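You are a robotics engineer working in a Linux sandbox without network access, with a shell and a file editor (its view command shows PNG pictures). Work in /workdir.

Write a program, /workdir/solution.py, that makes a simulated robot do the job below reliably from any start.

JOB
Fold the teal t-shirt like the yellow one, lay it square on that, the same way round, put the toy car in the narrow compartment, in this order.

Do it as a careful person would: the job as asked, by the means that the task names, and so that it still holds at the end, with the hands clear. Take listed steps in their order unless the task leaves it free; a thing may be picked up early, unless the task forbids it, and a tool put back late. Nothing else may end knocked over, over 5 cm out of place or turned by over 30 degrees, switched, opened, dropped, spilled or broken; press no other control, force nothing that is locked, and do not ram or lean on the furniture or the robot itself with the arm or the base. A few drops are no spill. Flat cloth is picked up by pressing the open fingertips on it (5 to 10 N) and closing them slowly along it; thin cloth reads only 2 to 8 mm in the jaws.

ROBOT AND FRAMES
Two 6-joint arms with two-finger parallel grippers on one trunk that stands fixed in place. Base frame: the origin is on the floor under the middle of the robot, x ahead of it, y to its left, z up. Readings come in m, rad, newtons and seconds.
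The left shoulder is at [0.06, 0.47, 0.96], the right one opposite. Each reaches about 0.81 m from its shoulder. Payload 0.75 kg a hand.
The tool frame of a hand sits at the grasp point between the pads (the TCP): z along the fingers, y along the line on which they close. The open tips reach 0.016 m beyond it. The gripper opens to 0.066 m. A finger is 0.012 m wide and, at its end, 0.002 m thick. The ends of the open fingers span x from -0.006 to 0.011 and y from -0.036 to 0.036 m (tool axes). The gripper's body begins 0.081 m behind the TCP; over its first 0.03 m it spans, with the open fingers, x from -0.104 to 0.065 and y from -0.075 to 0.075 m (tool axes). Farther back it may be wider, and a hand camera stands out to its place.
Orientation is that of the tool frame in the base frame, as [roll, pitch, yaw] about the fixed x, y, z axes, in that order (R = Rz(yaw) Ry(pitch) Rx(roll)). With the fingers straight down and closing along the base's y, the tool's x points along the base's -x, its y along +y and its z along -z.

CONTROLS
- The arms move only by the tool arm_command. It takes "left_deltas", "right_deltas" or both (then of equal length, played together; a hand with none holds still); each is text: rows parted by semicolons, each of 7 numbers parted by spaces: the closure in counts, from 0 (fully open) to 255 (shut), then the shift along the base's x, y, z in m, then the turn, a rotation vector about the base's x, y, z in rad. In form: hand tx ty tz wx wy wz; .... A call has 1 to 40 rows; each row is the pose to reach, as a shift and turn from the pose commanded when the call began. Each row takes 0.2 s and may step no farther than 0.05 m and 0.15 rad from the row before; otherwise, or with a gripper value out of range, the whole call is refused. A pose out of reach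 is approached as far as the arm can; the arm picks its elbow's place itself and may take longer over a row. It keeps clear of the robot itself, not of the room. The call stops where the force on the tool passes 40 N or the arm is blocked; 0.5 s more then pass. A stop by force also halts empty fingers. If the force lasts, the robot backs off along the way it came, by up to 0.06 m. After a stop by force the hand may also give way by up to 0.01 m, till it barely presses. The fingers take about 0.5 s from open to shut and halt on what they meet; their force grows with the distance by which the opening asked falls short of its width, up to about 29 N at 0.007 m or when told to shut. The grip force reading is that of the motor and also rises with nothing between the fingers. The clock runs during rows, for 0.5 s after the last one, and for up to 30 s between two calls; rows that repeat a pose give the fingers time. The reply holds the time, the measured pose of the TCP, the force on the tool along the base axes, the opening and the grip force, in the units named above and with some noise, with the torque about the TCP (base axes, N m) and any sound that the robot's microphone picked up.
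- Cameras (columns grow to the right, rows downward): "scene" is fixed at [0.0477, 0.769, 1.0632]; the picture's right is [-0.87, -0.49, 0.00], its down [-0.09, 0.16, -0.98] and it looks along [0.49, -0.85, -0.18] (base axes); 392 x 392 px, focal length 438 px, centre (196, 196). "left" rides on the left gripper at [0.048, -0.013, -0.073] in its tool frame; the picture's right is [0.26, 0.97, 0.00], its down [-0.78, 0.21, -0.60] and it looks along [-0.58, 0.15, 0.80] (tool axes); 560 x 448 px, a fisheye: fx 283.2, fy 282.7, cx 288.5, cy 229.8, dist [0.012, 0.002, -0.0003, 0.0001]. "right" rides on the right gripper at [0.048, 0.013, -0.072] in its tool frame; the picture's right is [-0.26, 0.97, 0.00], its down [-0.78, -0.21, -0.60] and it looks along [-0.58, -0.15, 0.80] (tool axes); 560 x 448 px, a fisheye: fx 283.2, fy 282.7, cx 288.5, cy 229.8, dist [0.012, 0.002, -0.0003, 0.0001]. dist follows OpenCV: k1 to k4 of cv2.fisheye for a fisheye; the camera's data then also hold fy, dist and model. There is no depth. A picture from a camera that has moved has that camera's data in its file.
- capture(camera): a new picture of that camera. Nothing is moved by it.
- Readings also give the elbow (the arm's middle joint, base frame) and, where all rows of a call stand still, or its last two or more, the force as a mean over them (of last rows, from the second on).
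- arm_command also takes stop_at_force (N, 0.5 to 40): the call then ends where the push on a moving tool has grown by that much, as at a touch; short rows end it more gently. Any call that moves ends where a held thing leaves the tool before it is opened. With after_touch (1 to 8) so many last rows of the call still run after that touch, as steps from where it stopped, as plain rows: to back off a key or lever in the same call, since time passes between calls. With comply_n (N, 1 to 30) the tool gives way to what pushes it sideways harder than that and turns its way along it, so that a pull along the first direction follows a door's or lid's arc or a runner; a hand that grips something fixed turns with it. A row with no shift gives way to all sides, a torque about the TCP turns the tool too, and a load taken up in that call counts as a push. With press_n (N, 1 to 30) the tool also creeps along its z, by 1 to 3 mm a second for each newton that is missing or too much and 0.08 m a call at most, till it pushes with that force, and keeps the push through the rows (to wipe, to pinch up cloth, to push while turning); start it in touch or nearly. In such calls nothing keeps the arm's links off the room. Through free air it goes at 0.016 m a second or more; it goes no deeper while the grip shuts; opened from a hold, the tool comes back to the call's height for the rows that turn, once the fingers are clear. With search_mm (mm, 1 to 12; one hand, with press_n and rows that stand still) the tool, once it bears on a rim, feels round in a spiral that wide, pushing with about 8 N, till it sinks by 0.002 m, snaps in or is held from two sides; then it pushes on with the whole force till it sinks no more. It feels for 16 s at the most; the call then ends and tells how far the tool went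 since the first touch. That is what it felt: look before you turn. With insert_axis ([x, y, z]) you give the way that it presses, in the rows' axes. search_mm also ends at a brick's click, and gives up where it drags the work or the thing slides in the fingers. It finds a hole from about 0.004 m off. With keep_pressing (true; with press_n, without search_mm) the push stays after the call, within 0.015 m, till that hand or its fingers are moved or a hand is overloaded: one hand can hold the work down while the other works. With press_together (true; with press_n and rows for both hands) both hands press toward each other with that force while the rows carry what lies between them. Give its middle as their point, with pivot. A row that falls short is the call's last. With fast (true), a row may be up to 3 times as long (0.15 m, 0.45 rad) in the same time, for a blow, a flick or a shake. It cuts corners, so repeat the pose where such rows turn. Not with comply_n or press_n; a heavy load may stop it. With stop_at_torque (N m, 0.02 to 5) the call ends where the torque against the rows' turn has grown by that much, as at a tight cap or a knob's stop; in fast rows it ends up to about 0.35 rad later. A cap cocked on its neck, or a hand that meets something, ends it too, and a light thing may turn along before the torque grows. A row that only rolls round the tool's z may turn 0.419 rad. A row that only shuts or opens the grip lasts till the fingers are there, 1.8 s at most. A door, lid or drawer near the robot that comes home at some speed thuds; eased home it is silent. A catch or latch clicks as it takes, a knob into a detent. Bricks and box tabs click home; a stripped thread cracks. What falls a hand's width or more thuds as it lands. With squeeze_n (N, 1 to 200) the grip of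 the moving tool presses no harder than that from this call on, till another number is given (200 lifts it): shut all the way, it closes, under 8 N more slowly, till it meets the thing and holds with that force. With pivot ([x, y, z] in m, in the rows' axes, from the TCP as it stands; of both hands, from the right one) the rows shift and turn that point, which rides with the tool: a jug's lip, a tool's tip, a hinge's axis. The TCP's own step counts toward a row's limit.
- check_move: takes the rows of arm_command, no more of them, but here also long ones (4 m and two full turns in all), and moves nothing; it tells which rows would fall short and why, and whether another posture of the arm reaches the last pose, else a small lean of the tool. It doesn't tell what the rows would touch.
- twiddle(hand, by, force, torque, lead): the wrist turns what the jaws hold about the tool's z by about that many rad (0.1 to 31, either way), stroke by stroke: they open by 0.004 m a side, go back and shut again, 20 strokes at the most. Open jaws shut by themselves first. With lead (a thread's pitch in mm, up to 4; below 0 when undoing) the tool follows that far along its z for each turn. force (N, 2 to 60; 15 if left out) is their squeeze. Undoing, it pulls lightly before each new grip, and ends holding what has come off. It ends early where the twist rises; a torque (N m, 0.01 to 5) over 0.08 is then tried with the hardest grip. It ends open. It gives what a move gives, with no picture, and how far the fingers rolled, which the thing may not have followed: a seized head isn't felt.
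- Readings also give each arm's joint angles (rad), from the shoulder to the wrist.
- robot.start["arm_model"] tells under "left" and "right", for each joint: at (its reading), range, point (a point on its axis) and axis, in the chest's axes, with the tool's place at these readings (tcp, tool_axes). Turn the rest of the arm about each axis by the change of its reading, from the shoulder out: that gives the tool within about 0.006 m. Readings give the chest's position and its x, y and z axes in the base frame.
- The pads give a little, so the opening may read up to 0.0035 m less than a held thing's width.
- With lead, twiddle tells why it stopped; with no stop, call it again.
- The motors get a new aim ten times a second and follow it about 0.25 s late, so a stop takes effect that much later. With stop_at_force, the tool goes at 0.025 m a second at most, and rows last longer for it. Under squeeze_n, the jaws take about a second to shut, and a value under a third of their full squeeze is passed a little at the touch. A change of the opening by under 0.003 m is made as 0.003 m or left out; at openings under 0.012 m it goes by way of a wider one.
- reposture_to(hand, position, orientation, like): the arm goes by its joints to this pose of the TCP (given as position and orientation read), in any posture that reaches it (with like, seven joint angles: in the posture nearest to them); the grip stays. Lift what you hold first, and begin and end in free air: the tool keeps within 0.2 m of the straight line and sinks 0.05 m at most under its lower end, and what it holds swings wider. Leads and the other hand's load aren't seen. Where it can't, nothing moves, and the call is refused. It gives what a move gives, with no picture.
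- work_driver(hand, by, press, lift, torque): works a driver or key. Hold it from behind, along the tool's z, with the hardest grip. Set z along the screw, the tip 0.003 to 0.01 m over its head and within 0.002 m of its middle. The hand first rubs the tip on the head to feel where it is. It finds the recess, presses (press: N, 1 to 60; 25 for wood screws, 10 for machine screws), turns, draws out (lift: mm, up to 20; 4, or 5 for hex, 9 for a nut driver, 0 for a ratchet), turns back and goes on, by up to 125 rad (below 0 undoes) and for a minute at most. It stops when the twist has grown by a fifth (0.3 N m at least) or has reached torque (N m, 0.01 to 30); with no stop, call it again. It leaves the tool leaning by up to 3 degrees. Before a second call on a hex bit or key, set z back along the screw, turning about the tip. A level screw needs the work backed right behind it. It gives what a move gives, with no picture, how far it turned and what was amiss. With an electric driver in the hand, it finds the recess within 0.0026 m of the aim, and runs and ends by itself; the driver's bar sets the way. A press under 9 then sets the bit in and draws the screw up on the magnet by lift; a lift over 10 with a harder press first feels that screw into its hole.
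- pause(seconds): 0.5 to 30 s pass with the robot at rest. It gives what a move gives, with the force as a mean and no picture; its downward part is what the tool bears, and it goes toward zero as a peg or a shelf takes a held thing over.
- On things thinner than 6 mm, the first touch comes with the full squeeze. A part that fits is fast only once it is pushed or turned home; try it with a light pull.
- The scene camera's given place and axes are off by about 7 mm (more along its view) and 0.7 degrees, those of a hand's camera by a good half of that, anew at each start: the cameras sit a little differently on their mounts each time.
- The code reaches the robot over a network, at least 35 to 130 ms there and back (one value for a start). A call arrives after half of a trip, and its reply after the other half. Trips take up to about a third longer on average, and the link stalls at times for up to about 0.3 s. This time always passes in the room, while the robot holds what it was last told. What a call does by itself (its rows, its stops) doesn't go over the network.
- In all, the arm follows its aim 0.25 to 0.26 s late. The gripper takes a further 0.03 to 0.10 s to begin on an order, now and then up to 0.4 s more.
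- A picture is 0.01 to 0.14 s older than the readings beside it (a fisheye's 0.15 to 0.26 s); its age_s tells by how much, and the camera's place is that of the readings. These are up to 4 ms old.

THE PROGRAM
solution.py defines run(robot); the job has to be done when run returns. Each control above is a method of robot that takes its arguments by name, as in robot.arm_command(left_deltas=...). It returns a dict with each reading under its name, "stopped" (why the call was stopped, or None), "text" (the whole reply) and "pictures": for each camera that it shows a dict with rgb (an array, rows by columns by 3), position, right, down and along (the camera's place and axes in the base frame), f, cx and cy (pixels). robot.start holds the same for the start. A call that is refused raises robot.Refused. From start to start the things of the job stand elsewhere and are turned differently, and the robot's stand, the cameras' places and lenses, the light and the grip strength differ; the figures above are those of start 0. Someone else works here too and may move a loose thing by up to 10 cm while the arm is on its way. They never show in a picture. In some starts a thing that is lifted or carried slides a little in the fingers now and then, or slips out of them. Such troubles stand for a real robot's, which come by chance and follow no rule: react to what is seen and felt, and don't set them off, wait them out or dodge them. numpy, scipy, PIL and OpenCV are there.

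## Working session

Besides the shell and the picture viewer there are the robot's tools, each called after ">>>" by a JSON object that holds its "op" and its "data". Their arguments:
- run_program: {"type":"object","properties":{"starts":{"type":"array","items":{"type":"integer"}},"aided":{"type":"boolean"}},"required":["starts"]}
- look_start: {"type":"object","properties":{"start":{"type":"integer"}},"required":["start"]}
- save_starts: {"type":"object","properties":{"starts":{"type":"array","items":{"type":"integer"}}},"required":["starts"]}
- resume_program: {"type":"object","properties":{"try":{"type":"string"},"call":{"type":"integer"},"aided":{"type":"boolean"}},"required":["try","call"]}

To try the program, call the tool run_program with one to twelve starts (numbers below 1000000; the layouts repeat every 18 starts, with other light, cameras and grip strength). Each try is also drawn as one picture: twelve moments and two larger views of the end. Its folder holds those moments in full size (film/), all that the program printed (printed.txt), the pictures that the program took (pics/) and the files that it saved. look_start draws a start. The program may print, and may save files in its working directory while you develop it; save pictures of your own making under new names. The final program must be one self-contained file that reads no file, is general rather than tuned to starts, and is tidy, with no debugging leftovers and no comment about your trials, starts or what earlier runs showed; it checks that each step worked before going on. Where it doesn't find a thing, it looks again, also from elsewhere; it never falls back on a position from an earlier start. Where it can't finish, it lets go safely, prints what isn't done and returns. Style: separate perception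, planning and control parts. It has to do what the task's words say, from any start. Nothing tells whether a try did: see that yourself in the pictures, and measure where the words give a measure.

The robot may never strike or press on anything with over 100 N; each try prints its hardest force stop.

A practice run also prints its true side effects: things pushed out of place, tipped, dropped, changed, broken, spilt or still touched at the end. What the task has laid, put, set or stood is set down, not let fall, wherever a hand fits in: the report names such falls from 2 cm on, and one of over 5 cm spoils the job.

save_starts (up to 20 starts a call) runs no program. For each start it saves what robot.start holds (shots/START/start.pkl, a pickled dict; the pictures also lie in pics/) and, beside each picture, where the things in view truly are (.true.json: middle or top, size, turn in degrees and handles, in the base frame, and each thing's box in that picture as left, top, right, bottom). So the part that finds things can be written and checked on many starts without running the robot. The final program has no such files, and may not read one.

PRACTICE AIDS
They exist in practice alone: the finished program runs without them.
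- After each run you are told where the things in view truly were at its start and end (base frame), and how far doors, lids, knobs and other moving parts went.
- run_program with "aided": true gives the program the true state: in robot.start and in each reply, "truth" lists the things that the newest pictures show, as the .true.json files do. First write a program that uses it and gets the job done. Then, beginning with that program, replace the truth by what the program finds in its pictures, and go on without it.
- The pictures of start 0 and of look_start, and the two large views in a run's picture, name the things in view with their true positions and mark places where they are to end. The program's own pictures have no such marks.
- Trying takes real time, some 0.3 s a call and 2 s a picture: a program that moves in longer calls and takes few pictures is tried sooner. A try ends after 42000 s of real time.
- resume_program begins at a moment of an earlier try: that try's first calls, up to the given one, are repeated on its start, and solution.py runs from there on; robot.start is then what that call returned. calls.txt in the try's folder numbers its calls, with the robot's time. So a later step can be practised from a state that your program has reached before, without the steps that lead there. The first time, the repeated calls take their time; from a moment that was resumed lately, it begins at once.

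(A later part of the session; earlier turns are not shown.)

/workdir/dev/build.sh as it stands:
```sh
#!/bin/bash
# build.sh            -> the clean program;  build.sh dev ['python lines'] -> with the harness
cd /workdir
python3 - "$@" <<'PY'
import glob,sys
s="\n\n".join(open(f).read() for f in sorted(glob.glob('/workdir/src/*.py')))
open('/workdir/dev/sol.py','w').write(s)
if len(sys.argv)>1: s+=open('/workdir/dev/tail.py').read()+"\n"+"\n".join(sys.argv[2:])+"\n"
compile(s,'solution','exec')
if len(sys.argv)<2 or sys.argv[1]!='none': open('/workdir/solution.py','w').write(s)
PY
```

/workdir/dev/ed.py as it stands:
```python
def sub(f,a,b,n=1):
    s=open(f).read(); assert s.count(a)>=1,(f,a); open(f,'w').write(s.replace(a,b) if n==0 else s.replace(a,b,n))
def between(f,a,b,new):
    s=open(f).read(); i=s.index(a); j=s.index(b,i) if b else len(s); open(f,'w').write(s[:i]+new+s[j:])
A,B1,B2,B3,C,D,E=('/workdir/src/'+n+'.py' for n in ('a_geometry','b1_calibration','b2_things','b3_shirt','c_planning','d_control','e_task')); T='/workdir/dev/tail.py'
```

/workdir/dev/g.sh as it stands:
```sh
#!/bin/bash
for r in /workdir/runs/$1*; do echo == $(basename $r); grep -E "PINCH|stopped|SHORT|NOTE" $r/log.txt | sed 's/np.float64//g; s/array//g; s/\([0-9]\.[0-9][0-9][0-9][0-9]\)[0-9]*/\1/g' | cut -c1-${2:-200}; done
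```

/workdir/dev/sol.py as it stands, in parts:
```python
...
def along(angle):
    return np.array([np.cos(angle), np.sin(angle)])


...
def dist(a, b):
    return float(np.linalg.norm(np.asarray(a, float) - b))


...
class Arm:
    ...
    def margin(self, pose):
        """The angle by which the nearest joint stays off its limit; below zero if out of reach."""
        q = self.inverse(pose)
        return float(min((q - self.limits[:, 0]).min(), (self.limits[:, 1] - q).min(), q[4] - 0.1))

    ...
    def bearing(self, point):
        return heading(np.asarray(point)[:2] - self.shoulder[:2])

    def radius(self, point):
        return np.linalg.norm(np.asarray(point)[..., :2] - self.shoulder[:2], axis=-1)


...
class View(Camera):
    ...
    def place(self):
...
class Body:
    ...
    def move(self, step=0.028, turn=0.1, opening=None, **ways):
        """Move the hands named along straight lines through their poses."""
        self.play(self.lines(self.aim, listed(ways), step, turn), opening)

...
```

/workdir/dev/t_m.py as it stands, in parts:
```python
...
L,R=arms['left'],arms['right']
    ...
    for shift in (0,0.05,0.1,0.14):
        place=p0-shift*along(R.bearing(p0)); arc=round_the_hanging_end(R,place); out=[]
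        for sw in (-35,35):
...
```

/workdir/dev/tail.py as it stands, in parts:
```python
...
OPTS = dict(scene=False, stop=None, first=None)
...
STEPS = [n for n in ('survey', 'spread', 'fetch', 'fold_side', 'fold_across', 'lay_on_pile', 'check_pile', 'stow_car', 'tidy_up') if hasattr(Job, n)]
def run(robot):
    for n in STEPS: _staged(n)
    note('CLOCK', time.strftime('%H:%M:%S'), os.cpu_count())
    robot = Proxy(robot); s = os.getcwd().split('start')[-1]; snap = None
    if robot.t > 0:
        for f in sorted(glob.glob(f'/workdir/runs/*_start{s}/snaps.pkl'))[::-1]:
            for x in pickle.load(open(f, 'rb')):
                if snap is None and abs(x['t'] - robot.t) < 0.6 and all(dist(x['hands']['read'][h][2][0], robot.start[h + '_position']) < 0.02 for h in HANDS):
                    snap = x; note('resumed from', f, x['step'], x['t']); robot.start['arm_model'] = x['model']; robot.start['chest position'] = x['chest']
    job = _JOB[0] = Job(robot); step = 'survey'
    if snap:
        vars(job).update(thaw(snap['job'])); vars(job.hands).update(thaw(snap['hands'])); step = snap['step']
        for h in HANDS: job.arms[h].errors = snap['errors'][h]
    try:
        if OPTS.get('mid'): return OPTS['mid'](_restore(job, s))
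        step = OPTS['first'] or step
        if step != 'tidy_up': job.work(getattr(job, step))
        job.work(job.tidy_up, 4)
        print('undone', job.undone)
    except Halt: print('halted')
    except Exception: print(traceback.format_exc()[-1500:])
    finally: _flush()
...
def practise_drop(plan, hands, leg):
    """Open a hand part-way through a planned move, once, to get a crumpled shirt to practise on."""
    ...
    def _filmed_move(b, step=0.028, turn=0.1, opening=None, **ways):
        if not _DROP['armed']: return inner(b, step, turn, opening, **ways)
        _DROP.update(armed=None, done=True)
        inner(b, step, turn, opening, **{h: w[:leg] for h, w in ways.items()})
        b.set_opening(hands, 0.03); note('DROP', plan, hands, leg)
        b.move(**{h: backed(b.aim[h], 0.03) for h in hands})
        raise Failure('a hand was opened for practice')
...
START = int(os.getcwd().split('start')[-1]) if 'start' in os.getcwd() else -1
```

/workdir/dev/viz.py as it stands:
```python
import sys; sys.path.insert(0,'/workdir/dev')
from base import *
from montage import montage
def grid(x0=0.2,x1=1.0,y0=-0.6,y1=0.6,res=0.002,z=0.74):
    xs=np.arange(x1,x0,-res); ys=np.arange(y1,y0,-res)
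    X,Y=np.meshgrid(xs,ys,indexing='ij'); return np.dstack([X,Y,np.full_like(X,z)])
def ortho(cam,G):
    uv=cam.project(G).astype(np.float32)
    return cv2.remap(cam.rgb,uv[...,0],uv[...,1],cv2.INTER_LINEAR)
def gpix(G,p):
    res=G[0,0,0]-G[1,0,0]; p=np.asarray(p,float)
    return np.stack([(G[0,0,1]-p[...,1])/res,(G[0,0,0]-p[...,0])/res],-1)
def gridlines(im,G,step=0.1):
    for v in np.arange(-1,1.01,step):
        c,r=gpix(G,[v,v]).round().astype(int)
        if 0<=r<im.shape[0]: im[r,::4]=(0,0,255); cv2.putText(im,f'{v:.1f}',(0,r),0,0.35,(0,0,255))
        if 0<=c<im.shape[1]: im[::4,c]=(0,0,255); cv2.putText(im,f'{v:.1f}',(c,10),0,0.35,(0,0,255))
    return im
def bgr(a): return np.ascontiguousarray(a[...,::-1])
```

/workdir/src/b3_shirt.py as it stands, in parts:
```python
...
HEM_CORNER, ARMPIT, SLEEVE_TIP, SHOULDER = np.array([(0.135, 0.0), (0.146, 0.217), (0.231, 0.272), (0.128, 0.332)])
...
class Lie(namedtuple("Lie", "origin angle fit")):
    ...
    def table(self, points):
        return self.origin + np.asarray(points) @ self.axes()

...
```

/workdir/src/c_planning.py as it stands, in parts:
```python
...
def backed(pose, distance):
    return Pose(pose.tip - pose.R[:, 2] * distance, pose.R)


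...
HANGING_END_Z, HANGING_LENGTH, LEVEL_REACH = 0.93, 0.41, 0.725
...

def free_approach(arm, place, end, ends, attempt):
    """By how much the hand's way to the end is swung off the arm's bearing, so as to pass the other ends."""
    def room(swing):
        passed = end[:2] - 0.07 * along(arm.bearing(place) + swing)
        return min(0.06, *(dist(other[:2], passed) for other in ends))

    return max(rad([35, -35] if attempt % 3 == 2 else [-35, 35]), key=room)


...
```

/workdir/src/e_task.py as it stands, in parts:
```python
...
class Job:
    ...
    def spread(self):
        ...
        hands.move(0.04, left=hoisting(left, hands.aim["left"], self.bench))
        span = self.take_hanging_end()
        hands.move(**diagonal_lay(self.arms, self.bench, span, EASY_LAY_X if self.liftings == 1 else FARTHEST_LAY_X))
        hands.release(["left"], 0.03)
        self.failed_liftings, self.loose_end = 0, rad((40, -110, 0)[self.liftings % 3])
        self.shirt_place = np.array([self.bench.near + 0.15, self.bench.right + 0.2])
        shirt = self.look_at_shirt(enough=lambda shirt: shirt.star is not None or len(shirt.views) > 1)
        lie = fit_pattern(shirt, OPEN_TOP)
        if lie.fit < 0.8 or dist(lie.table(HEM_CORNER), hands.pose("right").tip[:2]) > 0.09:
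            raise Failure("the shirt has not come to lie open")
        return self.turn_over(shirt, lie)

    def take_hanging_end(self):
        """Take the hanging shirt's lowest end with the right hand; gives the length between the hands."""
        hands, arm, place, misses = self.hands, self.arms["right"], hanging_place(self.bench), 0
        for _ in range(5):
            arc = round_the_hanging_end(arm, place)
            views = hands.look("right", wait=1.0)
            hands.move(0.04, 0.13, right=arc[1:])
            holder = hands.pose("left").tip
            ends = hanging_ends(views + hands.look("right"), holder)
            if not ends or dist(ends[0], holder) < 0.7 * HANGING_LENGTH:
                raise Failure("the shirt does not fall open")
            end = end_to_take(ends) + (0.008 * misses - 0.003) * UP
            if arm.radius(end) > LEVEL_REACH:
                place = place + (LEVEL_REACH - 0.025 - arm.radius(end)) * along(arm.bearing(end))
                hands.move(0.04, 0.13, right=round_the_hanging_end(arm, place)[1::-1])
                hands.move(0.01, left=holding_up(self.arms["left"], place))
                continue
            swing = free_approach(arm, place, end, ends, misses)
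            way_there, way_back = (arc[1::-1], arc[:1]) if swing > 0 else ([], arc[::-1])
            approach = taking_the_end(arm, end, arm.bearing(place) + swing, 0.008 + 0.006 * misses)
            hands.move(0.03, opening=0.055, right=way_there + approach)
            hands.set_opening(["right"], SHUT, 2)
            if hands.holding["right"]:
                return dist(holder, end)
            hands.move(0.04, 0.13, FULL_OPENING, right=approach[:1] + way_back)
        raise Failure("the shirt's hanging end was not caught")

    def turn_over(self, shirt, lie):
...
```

```bash
cd /workdir/dev; python3 - <<'E'
from ed import *
sub(E,'''                place = place + (LEVEL_REACH - 0.025 - arm.radius(end)) * along(arm.bearing(end))
''','''                place = within_level_reach(arm, place, end)
''')
sub(E,'''right=approach[:1] + way_back)
''','''right=approach[:1] + way_back)
            misses += 1
''')
sub(C,'def free_approach','''def within_level_reach(arm, place, end):
    """Where the shirt, now hanging at this place, must hang for the level hand to reach its end."""
    return np.array([place[0], max(place[1] + LEVEL_REACH - 0.035 - arm.radius(end), 0.0)])


def free_approach''')
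sub('t_m.py','place=p0-shift*along(R.bearing(p0))','place=p0-[0,min(shift,0.12)]')
E
python3 t_m.py | grep -v shoulder | sed 's/np.float64//g' | awk 'NR%4==0'; cd ../runs; for s in 78 79 86 72; do echo $s; grep -E "STEP spread|PRINT Trouble" 056_start$s/log.txt | grep -B1 "on its front" | grep STEP; done; grep -E "STEP spread" 056_start76/log.txt | sed -n 7p;  grep -E "STEP spread" 056_start77/log.txt | sed -n 5p; ls 056_start78
```

```text
0.236 0.14 L 0.23 arc (0.22, (0.48)) x 0.24 [(0.37, (0.07)), (0.37, (0.09))]
0.28 0.14 L 0.29 arc (0.23, (0.49)) x 0.24 [(0.37, (0.07)), (0.37, (0.1))]
0.334 0.14 L 0.17 arc (0.22, (0.46)) x 0.3 [(0.27, (0.07)), (0.26, (0.09))]
0.384 0.14 L 0.16 arc (0.22, (0.42)) x 0.34 [(0.13, (0.07)), (0.13, (0.09))]
78
NOTE STEP spread after call 131 t=227.7 real=1455
NOTE STEP spread after call 166 t=290.0 real=1982
NOTE STEP spread after call 276 t=480.3 real=3175
79
NOTE STEP spread after call 153 t=283.6 real=2021
NOTE STEP spread after call 187 t=343.8 real=2436
NOTE STEP spread after call 328 t=595.0 real=3872
86
NOTE STEP spread after call 356 t=596.5 real=3277
72
NOTE STEP spread after call 377 t=661.4 real=3859
NOTE STEP spread after call 252 t=461.7 real=3002
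NOTE STEP spread after call 208 t=349.8 real=2220
calls.txt
film
film.png
log.pkl
log.txt
pics
printed.txt
snaps.pkl
solution.py
```

```bash
cd /workdir/dev; ./build.sh dev "OPTS['stop']=lambda name,hist: time.time()-_T0>900 or (name=='lay_on_pile' and hist.count(name)>1) or name=='check_pile'"
```

```text
(no output)
```

>>> {"op": "resume_program", "data": {"try": "056_start78", "call": 166, "aided": true}}

```text
start 78: the program ran to its end; ended at 290 s after 0 calls; force stops 0; side effects: none; picture: runs/057_start78/film.png
truly, at the start (base frame, m): teal t-shirt middle [0.428, 0.164, 0.762], its own corners (two of the hem, then the upper outer ends) [[0.342, 0.157, 0.742], [0.422, 0.08, 0.741], [0.481, 0.094, 0.741], [0.327, 0.23, 0.741]], the middle of its top edge [0.489, 0.161, 0.742], 25% lying open; toy car middle [0.308, -0.358, 0.759], turned -95.0 degrees; narrow compartment top [0.441, -0.321, 0.77], turned -107.0 degrees; pink gift box middle [0.558, -0.356, 0.774], turned -107.0 degrees; folded yellow t-shirt middle [0.59, -0.364, 0.774], turned -107.0 degrees; folded white t-shirt middle [0.587, -0.365, 0.754], turned -107.0 degrees
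truly, at the end (base frame, m): teal t-shirt middle [0.345, 0.159, 0.747], its own corners (two of the hem, then the upper outer ends) [[0.45, 0.139, 0.749], [0.276, -0.079, 0.753], [0.49, 0.054, 0.741], [0.302, 0.341, 0.78]], the middle of its top edge [0.417, 0.279, 0.742], 58% lying open; toy car middle [0.308, -0.358, 0.759], turned -95.0 degrees; narrow compartment top [0.441, -0.321, 0.77], turned -107.0 degrees; pink gift box middle [0.558, -0.356, 0.774], turned -107.0 degrees; folded yellow t-shirt middle [0.59, -0.364, 0.774], turned -107.0 degrees; folded white t-shirt middle [0.587, -0.365, 0.754], turned -107.0 degrees; small glue bottle middle [0.385, -0.62, 0.793], turned -90.0 degrees; spare roller sleeve middle [0.463, -0.595, 0.77], turned 90.0 degrees
halted
```

```bash
cd /workdir/dev; cat ../runs/057_start78/log.txt | cut -c1-200; sed -i 's/^def run(robot):$/def run(robot):\n    global _T0; _T0 = time.time()/' tail.py; ./build.sh dev "OPTS['stop']=lambda name,hist: time.time()-_T0>900 or (name=='lay_on_pile' and hist.count(name)>1) or name=='check_pile'"
```

```text
NOTE CLOCK 03:39:57 2
NOTE resumed from /workdir/runs/056_start78/snaps.pkl spread 290.0
NOTE STEP spread after call 0 t=290.0 real=917
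NOTE PRINT halted
```

>>> {"op": "resume_program", "data": {"try": "056_start78", "call": 166, "aided": true}}

```text
start 78: the program ran to its end; ended at 525 s after 123 calls; force stops 0; side effects: none; picture: runs/058_start78/film.png
truly, at the start (base frame, m): teal t-shirt middle [0.428, 0.164, 0.762], its own corners (two of the hem, then the upper outer ends) [[0.342, 0.157, 0.742], [0.422, 0.08, 0.741], [0.481, 0.094, 0.741], [0.327, 0.23, 0.741]], the middle of its top edge [0.489, 0.161, 0.742], 25% lying open; toy car middle [0.308, -0.358, 0.759], turned -95.0 degrees; narrow compartment top [0.441, -0.321, 0.77], turned -107.0 degrees; pink gift box middle [0.558, -0.356, 0.774], turned -107.0 degrees; folded yellow t-shirt middle [0.59, -0.364, 0.774], turned -107.0 degrees; folded white t-shirt middle [0.587, -0.365, 0.754], turned -107.0 degrees
truly, at the end (base frame, m): teal t-shirt middle [0.348, 0.138, 0.749], its own corners (two of the hem, then the upper outer ends) [[0.382, -0.053, 0.751], [0.352, -0.045, 0.751], [0.402, 0.204, 0.758], [0.279, 0.207, 0.77]], the middle of its top edge [0.352, 0.308, 0.742], 46% lying open; toy car middle [0.308, -0.358, 0.759], turned -95.0 degrees; narrow compartment top [0.441, -0.321, 0.77], turned -107.0 degrees; pink gift box middle [0.558, -0.356, 0.774], turned -107.0 degrees; folded yellow t-shirt middle [0.59, -0.364, 0.774], turned -107.0 degrees
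Trouble in spread: the shirt has not come to lie open
Trouble in spread: the shirt has not come to lie open
halted
```

```bash
cd /workdir/runs; grep NOTE 058_start78/log.txt | grep -v find_ | cut -c6-170
```

```text
CLOCK 03:40:30 2
resumed from /workdir/runs/057_start78/snaps.pkl spread 290.0
STEP spread after call 0 t=290.0 real=0
fit_pattern [0.146 0.04 ] -49 fit=0.97
fit_pattern [0.157 0.035] -60 fit=0.86
open_sleeves [array([0.494, 0.096])]
corner_to_lift (array([0.494, 0.096]), 76)
SHUT {'left': (0.0036, [0.484, 0.103, 0.742])}
hanging_ends ([[0.421, 0.104, 0.918]], array([0.421, 0.12 , 1.338]))
free_approach -35
SHUT {'right': (0.0017, [0.429, 0.106, 0.907])}
fit_pattern [0.159 0.038] -44 fit=0.78
PRINT Trouble in spread: the shirt has not come to lie open
STEP spread after call 35 t=348.9 real=191
fit_pattern [0.614 0.278] 115 fit=0.87
fit_pattern [0.616 0.073] 65 fit=0.86
open_sleeves []
corner_to_lift (array([ 0.281, -0.075]), 118)
SHUT {'left': (0.0026, [0.287, -0.066, 0.742])}
hanging_ends ([[0.372, 0.123, 0.905]], array([0.42 , 0.12 , 1.337]))
free_approach -35
SHUT {'right': (0.002, [0.38, 0.125, 0.895])}
fit_pattern [0.165 0.278] -116 fit=0.76
PRINT Trouble in spread: the shirt has not come to lie open
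STEP spread after call 67 t=407.5 real=437
fit_pattern [0.172 0.282] -134 fit=1.00
fit_pattern [0.169 0.256] -119 fit=0.76
open_sleeves [array([0.518, 0.206])]
corner_to_lift (array([0.518, 0.206]), 85)
SHUT {'left': (0.0043, [0.509, 0.199, 0.742])}
hanging_ends ([[0.45, 0.146, 0.913]], array([0.419, 0.12 , 1.337]))
hanging_ends ([[0.449, 0.11, 0.917], [0.369, 0.083, 0.949]], array([0.42 , 0.079, 1.337]))
free_approach 35
SHUT {'right': (0.0017, [0.448, 0.117, 0.906])}
fit_pattern [0.175 0.011] -37 fit=1.00
SHUT {'left': (0.0043, [0.452, 0.226, 0.742])}
STEP fold_side after call 107 t=492.9 real=825
fit_pattern [ 0.364 -0.048] 4 fit=1.00
folded_edge [86 91 92 92 93 93 92 91 89 88 86 83 79 76 74 71]
SHUT {'left': (0.004, [0.546, 0.245, 0.742])}
SHUT {'right': (0.0046, [0.486, -0.027, 0.744])}
STEP fold_across after call 123 t=525.5 real=937
PRINT halted
```

```bash
cd /workdir/dev; python3 t_lies.py 058; python3 t_lies2.py 3 440 058 | cut -c1-200
```

```text
058_start78 3
0 058_start78 [('left', (0.0036, [0.484, 0.103, 0.742]))] [[[0.421, 0.104, 0.918]]] R0(2) [' the shirt has not come to lie open'] [0.9  1.04 1.34 0.94 1.16]
1 058_start78 [('left', (0.0026, [0.287, -0.066, 0.742]))] [[[0.372, 0.123, 0.905]]] R2(1) [' the shirt has not come to lie open'] [1.34 1.1  0.89 1.02 0.95]
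2 058_start78 [('left', (0.0043, [0.509, 0.199, 0.742]))] [[[0.449, 0.11, 0.917], [0.369, 0.083, 0.949]]] R1(3) [] [1.04 0.9  0.94 1.35 1.16]
```

View /workdir/dev/t.png

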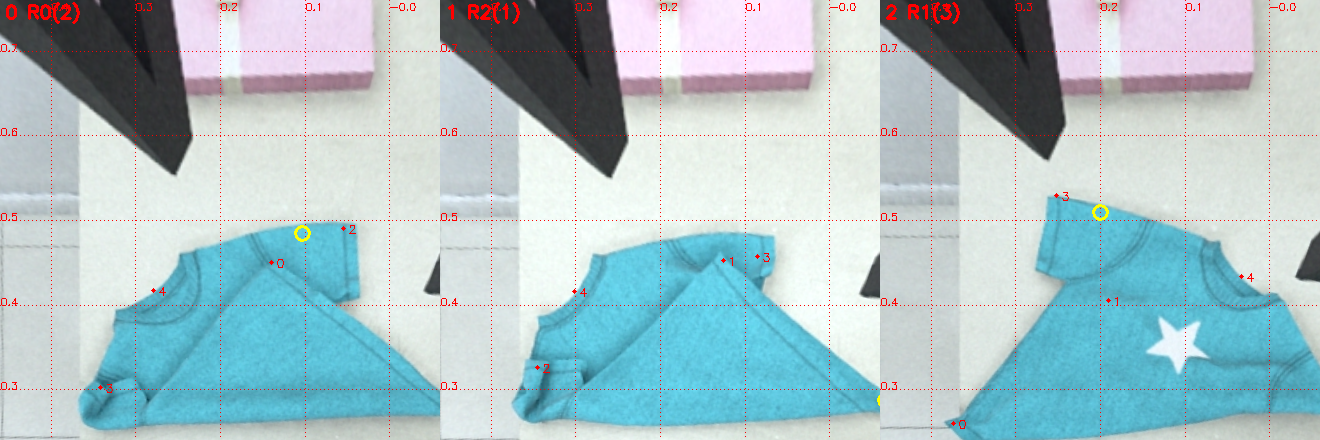

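```bash
cd /workdir/dev; python3 - <<'E'
from ed import *
sub(E,'if lie.fit < 0.8 or dist(lie.table(HEM_CORNER), hands','if lie.fit < 0.7 or dist(lie.table(HEM_CORNER), hands')
sub(T,"b.move(**{h: backed(b.aim[h], 0.03) for h in hands})","b.move(**{h: backed(b.aim[h], 0.03 * (b.arms[h].margin(backed(b.aim[h], 0.03)) > 0.05)) for h in hands})")
E
cat > b59.sh <<'E'
./build.sh dev "
F={87:('hoisting',['left'],2),88:('diagonal_lay',['left'],1),89:('diagonal_lay',['right'],1),90:('curtain_lay',['left'],2),91:('curtain_lay',['right'],2),92:('side_fold',['left'],2),93:('side_fold',['right'],2),94:('collar_flip',['left'],2),95:('collar_flip',['right'],3),96:('carrying',['left'],2),97:('curtain_lay',['left'],6),98:('diagonal_lay',['left'],3)}[START]
practise_drop(*F)
OPTS['stop']=lambda name,hist: time.time()-_T0>(5400 if name=='spread' else 6600)
"
E
bash b59.sh
```

```text
(no output)
```

>>> {"op": "run_program", "data": {"starts": [87,88,89,90,91,92,93,94,95,96,97,98], "aided": true}}

```text
start 87: the program ran to its end; ended at 1090 s after 580 calls; force stops 0; side effects: none; picture: runs/059_start87/film.png
truly, at the start (base frame, m): teal t-shirt middle [0.41, 0.294, 0.762], its own corners (two of the hem, then the upper outer ends) [[0.327, 0.272, 0.742], [0.42, 0.21, 0.741], [0.475, 0.234, 0.741], [0.299, 0.34, 0.741]], the middle of its top edge [0.471, 0.302, 0.742], 26% lying open; toy car middle [0.338, -0.162, 0.759], turned -149.0 degrees; narrow compartment top [0.496, -0.21, 0.77], turned -106.0 degrees; pink gift box middle [0.613, -0.244, 0.774], turned -106.0 degrees; pink lid middle [0.765, 0.29, 0.765], turned 2.0 degrees; folded yellow t-shirt middle [0.645, -0.253, 0.774], turned -106.0 degrees; folded white t-shirt middle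 [0.642, -0.254, 0.754], turned -106.0 degrees
truly, at the end (base frame, m): teal t-shirt middle [0.371, 0.14, 0.749], its own corners (two of the hem, then the upper outer ends) [[0.43, -0.053, 0.742], [0.309, 0.007, 0.776], [0.397, 0.196, 0.748], [0.572, 0.231, 0.748]], the middle of its top edge [0.366, 0.295, 0.742], 62% lying open; toy car middle [0.338, -0.162, 0.759], turned -149.0 degrees; narrow compartment top [0.49, -0.236, 0.77], turned -87.0 degrees; pink gift box middle [0.612, -0.229, 0.774], turned -87.0 degrees; small glue bottle middle [0.385, -0.52, 0.793], turned -90.0 degrees; spare roller sleeve middle [0.463, -0.495, 0.77], turned 90.0 degrees; round paste brush middle [0.296, -0.554, 0.757], turned 0.0 degrees; folded yellow t-shirt middle [0.644, -0.226, 0.774], turned -87.0 degrees; small glue bottle middle [0.385, -0.592, 0.793], turned -70.0 degrees; spare roller sleeve middle [0.463, -0.558, 0.77], turned 90.0 degrees; folded white t-shirt middle [0.645, -0.225, 0.754], turned -87.0 degrees
Trouble in spread: a hand was opened for practice
Trouble in spread: the shirt does not fall open
Trouble in spread: the shirt has not come to lie open
The shirt is folded anew: it does not lie flat
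Trouble in spread: the shirt has not come to lie open
The shirt is folded anew: it is not of the yellow one's size
Trouble in spread: the shirt does not fall open
Trouble in spread: the shirt has not come to lie open
Trouble in spread: the shirt has not come to lie open
The shirt is folded anew: it does not lie flat
The shirt is folded anew: it does not lie flat
The shirt is folded anew: it does not lie flat
halted

start 88: the program ran to its end; ended at 1376 s after 764 calls; force stops 0; side effects: none; picture: runs/059_start88/film.png
truly, at the start (base frame, m): teal t-shirt middle [0.464, 0.357, 0.762], its own corners (two of the hem, then the upper outer ends) [[0.38, 0.38, 0.742], [0.43, 0.28, 0.741], [0.49, 0.273, 0.741], [0.391, 0.453, 0.741]], the middle of its top edge [0.521, 0.334, 0.742], 26% lying open; toy car middle [0.401, -0.311, 0.759], turned 64.0 degrees; narrow compartment top [0.312, -0.104, 0.77], turned -90.0 degrees; pink gift box middle [0.434, -0.104, 0.774], turned -90.0 degrees; folded yellow t-shirt middle [0.467, -0.103, 0.774], turned -90.0 degrees; folded white t-shirt middle [0.467, -0.104, 0.754], turned -90.0 degrees; spare roller sleeve middle [0.463, -0.395, 0.77], turned 90.0 degrees; small glue bottle middle [0.385, -0.42, 0.793], turned -90.0 degrees
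truly, at the end (base frame, m): teal t-shirt middle [0.447, -0.112, 0.804], its own corners (two of the hem, then the upper outer ends) [[0.46, -0.149, 0.791], [0.489, -0.124, 0.786], [0.461, -0.072, 0.797], [0.433, -0.085, 0.798]], the middle of its top edge [0.558, -0.091, 0.786], 29% lying open; toy car middle [0.308, -0.106, 0.789], turned 85.0 degrees; narrow compartment top [0.31, -0.108, 0.77], turned -92.0 degrees; small glue bottle middle [0.385, -0.42, 0.793], turned -90.0 degrees; spare roller sleeve middle [0.463, -0.395, 0.77], turned 90.0 degrees; small glue bottle middle [0.385, -0.492, 0.793], turned -70.0 degrees; spare roller sleeve middle [0.463, -0.458, 0.77], turned 90.0 degrees; round paste brush middle [0.296, -0.454, 0.757], turned 0.0 degrees; folded yellow t-shirt middle [0.465, -0.111, 0.774], turned -92.0 degrees; pink gift box middle [0.432, -0.111, 0.774], turned -92.0 degrees; folded white t-shirt middle [0.466, -0.112, 0.754], turned -92.0 degrees; spare roller sleeve middle [0.463, -0.521, 0.77], turned 90.0 degrees; red nozzle cap middle [0.355, -0.56, 0.751], turned 90.0 degrees; red nozzle cap middle [0.4, -0.56, 0.751], turned 90.0 degrees; spare roller sleeve middle [0.463, -0.584, 0.77], turned 90.0 degrees
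Trouble in spread: a hand was opened for practice
The shirt is folded anew: it does not lie flat
The shirt is folded anew: it does not lie flat
Trouble in spread: the shirt has not come to lie open
Trouble in spread: the shirt has not come to lie open
The shirt is folded anew: it is not of the yellow one's size
Trouble in spread: the right hand lost its hold
Trouble in spread: the shirt has not come to lie open
Trouble in spread: the shirt has not come to lie open
The shirt is folded anew: it does not lie flat
Trouble in spread: the shirt has not come to lie open
undone []

start 89: the program ran to its end; ended at 942 s after 518 calls; force stops 0; side effects: none; picture: runs/059_start89/film.png
truly, at the start (base frame, m): teal t-shirt middle [0.487, 0.161, 0.762], its own corners (two of the hem, then the upper outer ends) [[0.401, 0.156, 0.742], [0.48, 0.077, 0.741], [0.539, 0.09, 0.741], [0.387, 0.228, 0.741]], the middle of its top edge [0.548, 0.157, 0.742], 25% lying open; toy car middle [0.38, -0.346, 0.759], turned -87.0 degrees; narrow compartment top [0.488, -0.366, 0.77], turned -83.0 degrees; pink gift box middle [0.609, -0.352, 0.774], turned -83.0 degrees; folded yellow t-shirt middle [0.641, -0.347, 0.774], turned -83.0 degrees; folded white t-shirt middle [0.642, -0.345, 0.754], turned -83.0 degrees; spare roller sleeve middle [0.513, -0.645, 0.77], turned 90.0 degrees; small glue bottle middle [0.435, -0.67, 0.793], turned -90.0 degrees
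truly, at the end (base frame, m): teal t-shirt middle [0.639, -0.33, 0.802], its own corners (two of the hem, then the upper outer ends) [[0.683, -0.275, 0.792], [0.698, -0.321, 0.79], [0.642, -0.303, 0.808], [0.618, -0.315, 0.804]], the middle of its top edge [0.731, -0.299, 0.787], 27% lying open; toy car middle [0.497, -0.365, 0.789], turned -83.0 degrees; narrow compartment top [0.497, -0.365, 0.77], turned -82.0 degrees; pink gift box middle [0.618, -0.348, 0.774], turned -82.0 degrees; folded yellow t-shirt middle [0.649, -0.342, 0.774], turned -82.0 degrees; folded white t-shirt middle [0.649, -0.34, 0.754], turned -82.0 degrees
Trouble in spread: a hand was opened for practice
Trouble in spread: the shirt has not come to lie open
Trouble in spread: the shirt has not come to lie open
The shirt is folded anew: it does not lie flat
The shirt is folded anew: it does not lie flat
Trouble in spread: the shirt has not come to lie open
The shirt is folded anew: it does not lie flat
undone []

start 90: the program ran to its end; ended at 1127 s after 607 calls; force stops 0; side effects: none; picture: runs/059_start90/film.png
truly, at the start (base frame, m): teal t-shirt middle [0.573, 0.34, 0.762], its own corners (two of the hem, then the upper outer ends) [[0.488, 0.322, 0.742], [0.578, 0.256, 0.741], [0.635, 0.278, 0.741], [0.464, 0.392, 0.741]], the middle of its top edge [0.634, 0.346, 0.742], 26% lying open; toy car middle [0.475, -0.253, 0.759], turned 115.0 degrees; narrow compartment top [0.601, -0.318, 0.77], turned -82.0 degrees
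truly, at the end (base frame, m): teal t-shirt middle [0.426, 0.236, 0.747], its own corners (two of the hem, then the upper outer ends) [[0.375, -0.015, 0.758], [0.562, 0.131, 0.742], [0.498, 0.426, 0.747], [0.548, 0.215, 0.741]], the middle of its top edge [0.382, 0.382, 0.746], 58% lying open; toy car middle [0.438, -0.435, 0.759], turned 0.0 degrees; narrow compartment top [0.601, -0.315, 0.77], turned -82.0 degrees; small glue bottle middle [0.485, -0.52, 0.793], turned -90.0 degrees; round paste brush middle [0.396, -0.554, 0.757], turned 0.0 degrees; spare roller sleeve middle [0.563, -0.495, 0.77], turned 90.0 degrees; small glue bottle middle [0.485, -0.592, 0.793], turned -70.0 degrees; pink gift box middle [0.721, -0.297, 0.774], turned -82.0 degrees
Trouble in spread: a hand was opened for practice
Trouble in spread: the shirt has not come to lie open
Trouble in spread: the shirt has not come to lie open
Trouble in spread: the shirt has not come to lie open
The shirt is folded anew: it is not of the yellow one's size
Trouble in spread: the shirt has not come to lie open
The shirt is folded anew: its front is not on top
Trouble in spread: the shirt has not come to lie open
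halted

start 91: the program ran to its end; ended at 1113 s after 878 calls; force stops 0; side effects: gift tee on the floor; picture: runs/059_start91/film.png
truly, at the start (base frame, m): teal t-shirt middle [0.519, 0.275, 0.762], its own corners (two of the hem, then the upper outer ends) [[0.433, 0.265, 0.742], [0.516, 0.191, 0.741], [0.575, 0.207, 0.741], [0.416, 0.337, 0.741]], the middle of its top edge [0.58, 0.275, 0.742], 26% lying open; toy car middle [0.458, -0.416, 0.759], turned 60.0 degrees; narrow compartment top [0.62, -0.337, 0.77], turned -63.0 degrees
truly, at the end (base frame, m): teal t-shirt middle [0.306, 0.316, 0.012], its own corners (two of the hem, then the upper outer ends) [[0.114, 0.346, 0.011], [0.288, 0.395, 0.022], [0.31, 0.3, 0.025], [0.191, 0.249, 0.001]], the middle of its top edge [0.415, 0.217, 0.002], 42% lying open; toy car middle [0.458, -0.416, 0.759], turned 60.0 degrees; narrow compartment top [0.62, -0.337, 0.77], turned -63.0 degrees; small glue bottle middle [0.485, -0.52, 0.793], turned -90.0 degrees; round paste brush middle [0.396, -0.554, 0.757], turned 0.0 degrees; spare roller sleeve middle [0.563, -0.495, 0.77], turned 90.0 degrees; small glue bottle middle [0.485, -0.592, 0.793], turned -70.0 degrees
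Trouble in spread: a hand was opened for practice
Trouble in spread: the shirt has not come to lie open
Trouble in spread: the right hand lost its hold
Trouble in letting go: an arm is held up: left hand out of reach, approached as far as the arm can: row 1 (row 1: the arm would meet the other arm; short by 0.037 m and 0.07 rad)
Trouble in spread: the teal shirt is not seen
Trouble in spread: the teal shirt is not seen
Trouble in spread: the teal shirt is not seen
Trouble in spread: the teal shirt is not seen
Trouble in spread: the teal shirt is not seen
Trouble in spread: the teal shirt is not seen
Trouble in spread: the teal shirt is not seen
Trouble in spread: the teal shirt is not seen
Trouble in spread: the teal shirt is not seen
Trouble in spread: the teal shirt is not seen
Trouble in spread: the teal shirt is not seen
Trouble in spread: the teal shirt is not seen
Trouble in spread: the teal shirt is not seen
Trouble in spread: the teal shirt is not seen
Trouble in spread: the teal shirt is not seen
Trouble in spread: the teal shirt is not seen
Trouble in spread: the teal shirt is not seen
Trouble in spread: the teal shirt is not seen
Trouble in spread: the teal shirt is not seen
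Trouble in spread: the teal shirt is not seen
Trouble in spread: the teal shirt is not seen
Trouble in spread: the teal shirt is not seen
Trouble in spread: the teal shirt is not seen
Trouble in spread: the teal shirt is not seen
Trouble in spread: the teal shirt is not seen
Trouble in spread: the teal shirt is not seen
Trouble in spread: the teal shirt is not seen
Trouble in spread: the teal shirt is not seen
Trouble in spread: the teal shirt is not seen
Trouble in spread: the teal shirt is not seen
Trouble in spread: the teal shirt is not seen
Trouble in spread: the teal shirt is not seen
Trouble in spread: the teal shirt is not seen
Trouble in spread: the teal shirt is not seen
Trouble in spread: the teal shirt is not seen
Trouble in spread: the teal shirt is not seen
undone ['fold the t-shirt', 'lay it on the yellow one', 'put the car in the compartment']

start 92: the program ran to its end; ended at 1098 s after 579 calls; force stops 3, the hardest at 40 N; side effects: none; picture: runs/059_start92/film.png
truly, at the start (base frame, m): teal t-shirt middle [0.472, 0.385, 0.762], its own corners (two of the hem, then the upper outer ends) [[0.386, 0.389, 0.742], [0.456, 0.302, 0.741], [0.516, 0.308, 0.741], [0.38, 0.463, 0.741]], the middle of its top edge [0.533, 0.375, 0.742], 25% lying open; toy car middle [0.421, -0.144, 0.759], turned -91.0 degrees; narrow compartment top [0.505, -0.285, 0.77], turned -92.0 degrees; pink gift box middle [0.627, -0.289, 0.774], turned -92.0 degrees; folded yellow t-shirt middle [0.659, -0.289, 0.774], turned -92.0 degrees; small glue bottle middle [0.435, -0.47, 0.793], turned -90.0 degrees; folded white t-shirt middle [0.66, -0.29, 0.754], turned -92.0 degrees; spare roller sleeve middle [0.513, -0.445, 0.77], turned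 90.0 degrees
truly, at the end (base frame, m): teal t-shirt middle [0.382, 0.183, 0.752], its own corners (two of the hem, then the upper outer ends) [[0.385, -0.031, 0.743], [0.402, 0.207, 0.759], [0.496, 0.254, 0.741], [0.434, 0.201, 0.753]], the middle of its top edge [0.391, 0.298, 0.759], 34% lying open; toy car middle [0.421, -0.144, 0.759], turned -91.0 degrees; narrow compartment top [0.505, -0.285, 0.77], turned -92.0 degrees; small glue bottle middle [0.435, -0.47, 0.793], turned -90.0 degrees; round paste brush middle [0.346, -0.504, 0.757], turned 0.0 degrees; pink gift box middle [0.627, -0.289, 0.774], turned -92.0 degrees; spare roller sleeve middle [0.513, -0.445, 0.77], turned 90.0 degrees; small glue bottle middle [0.435, -0.542, 0.793], turned -70.0 degrees; spare roller sleeve middle [0.513, -0.508, 0.77], turned 90.0 degrees; folded yellow t-shirt middle [0.659, -0.289, 0.774], turned -92.0 degrees; folded white t-shirt middle [0.66, -0.29, 0.754], turned -92.0 degrees
Trouble in fold_side: a hand was opened for practice
The shirt is folded anew: it does not lie flat
The shirt is folded anew: it does not lie flat
The shirt is folded anew: it does not lie flat
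Trouble in spread: the shirt has not come to lie open
Trouble in spread: the right hand lost its hold
Trouble in spread: the right hand lost its hold
Trouble in spread: the shirt does not fall open
Trouble in spread: the shirt does not fall open
The shirt is folded anew: it does not lie flat
Trouble in spread: the shirt has not come to lie open
The shirt is folded anew: it does not lie flat
The shirt is folded anew: it does not lie flat
The shirt is folded anew: it does not lie flat
halted

start 93: the program ran to its end; ended at 431 s after 252 calls; force stops 0; side effects: none; picture: runs/059_start93/film.png
truly, at the start (base frame, m): teal t-shirt middle [0.517, 0.339, 0.762], its own corners (two of the hem, then the upper outer ends) [[0.431, 0.33, 0.742], [0.514, 0.255, 0.741], [0.572, 0.27, 0.741], [0.414, 0.402, 0.741]], the middle of its top edge [0.578, 0.338, 0.742], 25% lying open; toy car middle [0.376, -0.192, 0.759], turned 142.0 degrees; narrow compartment top [0.493, -0.311, 0.77], turned -75.0 degrees; pink gift box middle [0.611, -0.281, 0.774], turned -75.0 degrees; folded yellow t-shirt middle [0.643, -0.271, 0.774], turned -75.0 degrees; folded white t-shirt middle [0.642, -0.269, 0.754], turned -75.0 degrees; spare roller sleeve middle [0.463, -0.495, 0.77], turned 90.0 degrees; small glue bottle middle [0.385, -0.52, 0.793], turned -90.0 degrees
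truly, at the end (base frame, m): teal t-shirt middle [0.635, -0.264, 0.802], its own corners (two of the hem, then the upper outer ends) [[0.668, -0.215, 0.795], [0.69, -0.256, 0.798], [0.643, -0.222, 0.805], [0.659, -0.28, 0.793]], the middle of its top edge [0.714, -0.212, 0.788], 27% lying open; toy car middle [0.486, -0.309, 0.789], turned 107.0 degrees; narrow compartment top [0.487, -0.313, 0.77], turned -74.0 degrees; pink gift box middle [0.605, -0.28, 0.774], turned -74.0 degrees; small glue bottle middle [0.385, -0.52, 0.793], turned -90.0 degrees; spare roller sleeve middle [0.463, -0.495, 0.77], turned 90.0 degrees; folded yellow t-shirt middle [0.638, -0.269, 0.774], turned -74.0 degrees; spare roller sleeve middle [0.463, -0.558, 0.77], turned 90.0 degrees; round paste brush middle [0.296, -0.554, 0.757], turned 0.0 degrees; small glue bottle middle [0.385, -0.592, 0.793], turned -70.0 degrees; folded white t-shirt middle [0.637, -0.267, 0.754], turned -74.0 degrees
Trouble in fold_side: a hand was opened for practice
undone []

start 94: the program ran to its end; ended at 1025 s after 563 calls; force stops 1, the hardest at 40 N; side effects: none; picture: runs/059_start94/film.png
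truly, at the start (base frame, m): teal t-shirt middle [0.495, 0.339, 0.762], its own corners (two of the hem, then the upper outer ends) [[0.414, 0.369, 0.742], [0.454, 0.265, 0.741], [0.514, 0.253, 0.741], [0.431, 0.441, 0.741]], the middle of its top edge [0.55, 0.311, 0.742], 26% lying open; toy car middle [0.389, -0.154, 0.759], turned 9.0 degrees; narrow compartment top [0.587, -0.272, 0.77], turned -77.0 degrees; pink gift box middle [0.706, -0.244, 0.774], turned -77.0 degrees
truly, at the end (base frame, m): teal t-shirt middle [0.467, 0.194, 0.752], its own corners (two of the hem, then the upper outer ends) [[0.376, -0.013, 0.742], [0.593, 0.134, 0.745], [0.453, 0.39, 0.741], [0.56, 0.124, 0.741]], the middle of its top edge [0.472, 0.322, 0.742], 45% lying open; toy car middle [0.389, -0.154, 0.759], turned 9.0 degrees; narrow compartment top [0.587, -0.272, 0.77], turned -77.0 degrees; small glue bottle middle [0.485, -0.52, 0.793], turned -90.0 degrees; round paste brush middle [0.396, -0.554, 0.757], turned 0.0 degrees; spare roller sleeve middle [0.563, -0.495, 0.77], turned 90.0 degrees; pink gift box middle [0.706, -0.244, 0.774], turned -77.0 degrees; small glue bottle middle [0.485, -0.592, 0.793], turned -70.0 degrees
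Trouble in fold_across: a hand was opened for practice
The shirt is folded anew: its sides are not folded in
Trouble in spread: the right hand lost its hold
Trouble in spread: the shirt has not come to lie open
Trouble in spread: the shirt has not come to lie open
The shirt is folded anew: it does not lie flat
Trouble in spread: the left hand lost its hold
Trouble in spread: the shirt has not come to lie open
The shirt is folded anew: it does not lie flat
The shirt is folded anew: it does not lie flat
Trouble in spread: the shirt has not come to lie open
Trouble in spread: the shirt has not come to lie open
halted

start 95: the program ran to its end; ended at 1608 s after 1126 calls; force stops 0; side effects: none; picture: runs/059_start95/film.png
truly, at the start (base frame, m): teal t-shirt middle [0.473, 0.407, 0.762], its own corners (two of the hem, then the upper outer ends) [[0.391, 0.378, 0.742], [0.49, 0.324, 0.741], [0.543, 0.352, 0.741], [0.358, 0.444, 0.741]], the middle of its top edge [0.533, 0.42, 0.742], 25% lying open; toy car middle [0.296, -0.196, 0.759], turned -85.0 degrees; narrow compartment top [0.411, -0.063, 0.77], turned -106.0 degrees; pink gift box middle [0.529, -0.096, 0.774], turned -106.0 degrees; folded yellow t-shirt middle [0.56, -0.104, 0.774], turned -106.0 degrees; folded white t-shirt middle [0.558, -0.105, 0.754], turned -106.0 degrees
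truly, at the end (base frame, m): teal t-shirt middle [0.542, -0.114, 0.805], its own corners (two of the hem, then the upper outer ends) [[0.555, -0.125, 0.791], [0.584, -0.142, 0.786], [0.561, -0.106, 0.798], [0.548, -0.045, 0.792]], the middle of its top edge [0.65, -0.136, 0.786], 29% lying open; toy car middle [0.358, -0.034, 0.776], turned 94.0 degrees; narrow compartment top [0.411, -0.063, 0.77], turned -107.0 degrees; small glue bottle middle [0.385, -0.42, 0.793], turned -90.0 degrees; spare roller sleeve middle [0.463, -0.395, 0.77], turned 90.0 degrees; small glue bottle middle [0.385, -0.492, 0.793], turned -70.0 degrees; spare roller sleeve middle [0.463, -0.458, 0.77], turned 90.0 degrees; round paste brush middle [0.296, -0.454, 0.757], turned 0.0 degrees; spare roller sleeve middle [0.463, -0.521, 0.77], turned 90.0 degrees; pink gift box middle [0.527, -0.098, 0.774], turned -107.0 degrees; folded yellow t-shirt middle [0.56, -0.106, 0.774], turned -107.0 degrees; red nozzle cap middle [0.355, -0.56, 0.751], turned 90.0 degrees; red nozzle cap middle [0.4, -0.56, 0.751], turned 90.0 degrees; folded white t-shirt middle [0.557, -0.108, 0.754], turned -107.0 degrees; spare roller sleeve middle [0.463, -0.584, 0.77], turned 90.0 degrees
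Trouble in fold_across: a hand was opened for practice
Trouble in stow_car: the left hand lost its hold
Trouble in stow_car: the car is no longer where it was
Trouble in stow_car: the car is no longer where it was
Trouble in stow_car: the car is no longer where it was
Trouble in stow_car: the car is no longer where it was
Trouble in stow_car: the car is no longer where it was
Trouble in stow_car: the car is no longer where it was
Trouble in stow_car: the car is no longer where it was
Trouble in stow_car: the car is no longer where it was
Trouble in stow_car: the car is no longer where it was
Trouble in stow_car: the car is no longer where it was
Trouble in stow_car: the car is no longer where it was
Trouble in stow_car: the car is no longer where it was
Trouble in stow_car: the car is no longer where it was
Trouble in stow_car: the car is no longer where it was
Trouble in stow_car: the car is no longer where it was
Trouble in stow_car: the car is no longer where it was
Trouble in stow_car: the car is no longer where it was
Trouble in stow_car: the car is no longer where it was
Trouble in stow_car: the car is no longer where it was
Trouble in stow_car: the car is no longer where it was
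Trouble in stow_car: the car is no longer where it was
Trouble in stow_car: the car is no longer where it was
Trouble in stow_car: the car is no longer where it was
Trouble in stow_car: the car is no longer where it was
Trouble in stow_car: the car is no longer where it was
Trouble in stow_car: the car is no longer where it was
Trouble in stow_car: the car is no longer where it was
Trouble in stow_car: the car is no longer where it was
Trouble in stow_car: the car is no longer where it was
Trouble in stow_car: the car is no longer where it was
undone ['put the car in the compartment']

start 96: the program ran to its end; ended at 692 s after 379 calls; force stops 0; side effects: none; picture: runs/059_start96/film.png
truly, at the start (base frame, m): teal t-shirt middle [0.428, 0.164, 0.762], its own corners (two of the hem, then the upper outer ends) [[0.342, 0.157, 0.742], [0.422, 0.08, 0.741], [0.481, 0.094, 0.741], [0.327, 0.23, 0.741]], the middle of its top edge [0.489, 0.161, 0.742], 25% lying open; toy car middle [0.308, -0.358, 0.759], turned -95.0 degrees; narrow compartment top [0.441, -0.321, 0.77], turned -107.0 degrees; pink gift box middle [0.558, -0.356, 0.774], turned -107.0 degrees; folded yellow t-shirt middle [0.59, -0.364, 0.774], turned -107.0 degrees; folded white t-shirt middle [0.587, -0.365, 0.754], turned -107.0 degrees; spare roller sleeve middle [0.463, -0.595, 0.77], turned 90.0 degrees
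truly, at the end (base frame, m): teal t-shirt middle [0.583, -0.341, 0.801], its own corners (two of the hem, then the upper outer ends) [[0.652, -0.342, 0.795], [0.616, -0.379, 0.796], [0.596, -0.329, 0.804], [0.562, -0.341, 0.803]], the middle of its top edge [0.682, -0.346, 0.787], 28% lying open; toy car middle [0.439, -0.321, 0.789], turned -106.0 degrees; narrow compartment top [0.439, -0.319, 0.77], turned -105.0 degrees; pink gift box middle [0.557, -0.35, 0.774], turned -105.0 degrees; folded yellow t-shirt middle [0.591, -0.358, 0.774], turned -105.0 degrees; folded white t-shirt middle [0.588, -0.359, 0.754], turned -105.0 degrees; small glue bottle middle [0.385, -0.62, 0.793], turned -90.0 degrees; spare roller sleeve middle [0.463, -0.595, 0.77], turned 90.0 degrees
Trouble in lay_on_pile: a hand was opened for practice
The shirt is folded anew: its front is not on top
undone []

start 97: the program ran to its end; ended at 1022 s after 578 calls; force stops 0; side effects: none; picture: runs/059_start97/film.png
truly, at the start (base frame, m): teal t-shirt middle [0.474, 0.234, 0.762], its own corners (two of the hem, then the upper outer ends) [[0.391, 0.258, 0.742], [0.439, 0.157, 0.741], [0.499, 0.149, 0.741], [0.403, 0.331, 0.741]], the middle of its top edge [0.531, 0.21, 0.742], 26% lying open; toy car middle [0.397, -0.285, 0.759], turned 3.0 degrees; narrow compartment top [0.535, -0.376, 0.77], turned -96.0 degrees; pink gift box middle [0.656, -0.389, 0.774], turned -96.0 degrees
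truly, at the end (base frame, m): teal t-shirt middle [0.401, 0.183, 0.758], its own corners (two of the hem, then the upper outer ends) [[0.405, 0.161, 0.741], [0.353, 0.293, 0.749], [0.409, 0.165, 0.768], [0.335, -0.005, 0.749]], the middle of its top edge [0.405, 0.119, 0.772], 34% lying open; toy car middle [0.397, -0.285, 0.759], turned 3.0 degrees; narrow compartment top [0.535, -0.376, 0.77], turned -96.0 degrees; pink gift box middle [0.656, -0.389, 0.774], turned -96.0 degrees; small glue bottle middle [0.435, -0.57, 0.793], turned -90.0 degrees; spare roller sleeve middle [0.513, -0.545, 0.77], turned 90.0 degrees; round paste brush middle [0.346, -0.604, 0.757], turned 0.0 degrees
Trouble in spread: a hand was opened for practice
Trouble in spread: the shirt has not come to lie open
The shirt is folded anew: it does not lie flat
The shirt is folded anew: it does not lie flat
The shirt is folded anew: it does not lie flat
Trouble in spread: the shirt has not come to lie open
Trouble in spread: the shirt has not come to lie open
Trouble in spread: the shirt has not come to lie open
Trouble in spread: the shirt has not come to lie open
Trouble in spread: the shirt has not come to lie open
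Trouble in spread: the shirt has not come to lie open
Trouble in spread: the shirt has not come to lie open
Trouble in spread: the shirt has not come to lie open
halted

start 98: the program ran to its end; ended at 1068 s after 572 calls; force stops 0; side effects: none; picture: runs/059_start98/film.png
truly, at the start (base frame, m): teal t-shirt middle [0.58, 0.32, 0.762], its own corners (two of the hem, then the upper outer ends) [[0.493, 0.315, 0.742], [0.573, 0.236, 0.741], [0.632, 0.249, 0.741], [0.48, 0.388, 0.741]], the middle of its top edge [0.641, 0.316, 0.742], 25% lying open; toy car middle [0.412, -0.225, 0.759], turned -106.0 degrees; narrow compartment top [0.552, -0.203, 0.77], turned -106.0 degrees; pink gift box middle [0.669, -0.237, 0.774], turned -106.0 degrees
truly, at the end (base frame, m): teal t-shirt middle [0.697, -0.23, 0.801], its own corners (two of the hem, then the upper outer ends) [[0.765, -0.216, 0.796], [0.731, -0.272, 0.79], [0.712, -0.208, 0.809], [0.684, -0.205, 0.796]], the middle of its top edge [0.796, -0.236, 0.786], 28% lying open; toy car middle [0.555, -0.202, 0.789], turned -107.0 degrees; narrow compartment top [0.552, -0.201, 0.77], turned -106.0 degrees; small glue bottle middle [0.485, -0.52, 0.793], turned -90.0 degrees; round paste brush middle [0.396, -0.554, 0.757], turned 0.0 degrees; pink gift box middle [0.67, -0.235, 0.774], turned -106.0 degrees; spare roller sleeve middle [0.563, -0.495, 0.77], turned 90.0 degrees; small glue bottle middle [0.485, -0.592, 0.793], turned -70.0 degrees
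Trouble in spread: a hand was opened for practice
Trouble in spread: the shirt's hanging end was not caught
Trouble in spread: the shirt has not come to lie open
The shirt is folded anew: it does not lie flat
The shirt is folded anew: it does not lie flat
Trouble in spread: the shirt has not come to lie open
Trouble in spread: the shirt has not come to lie open
undone []
```

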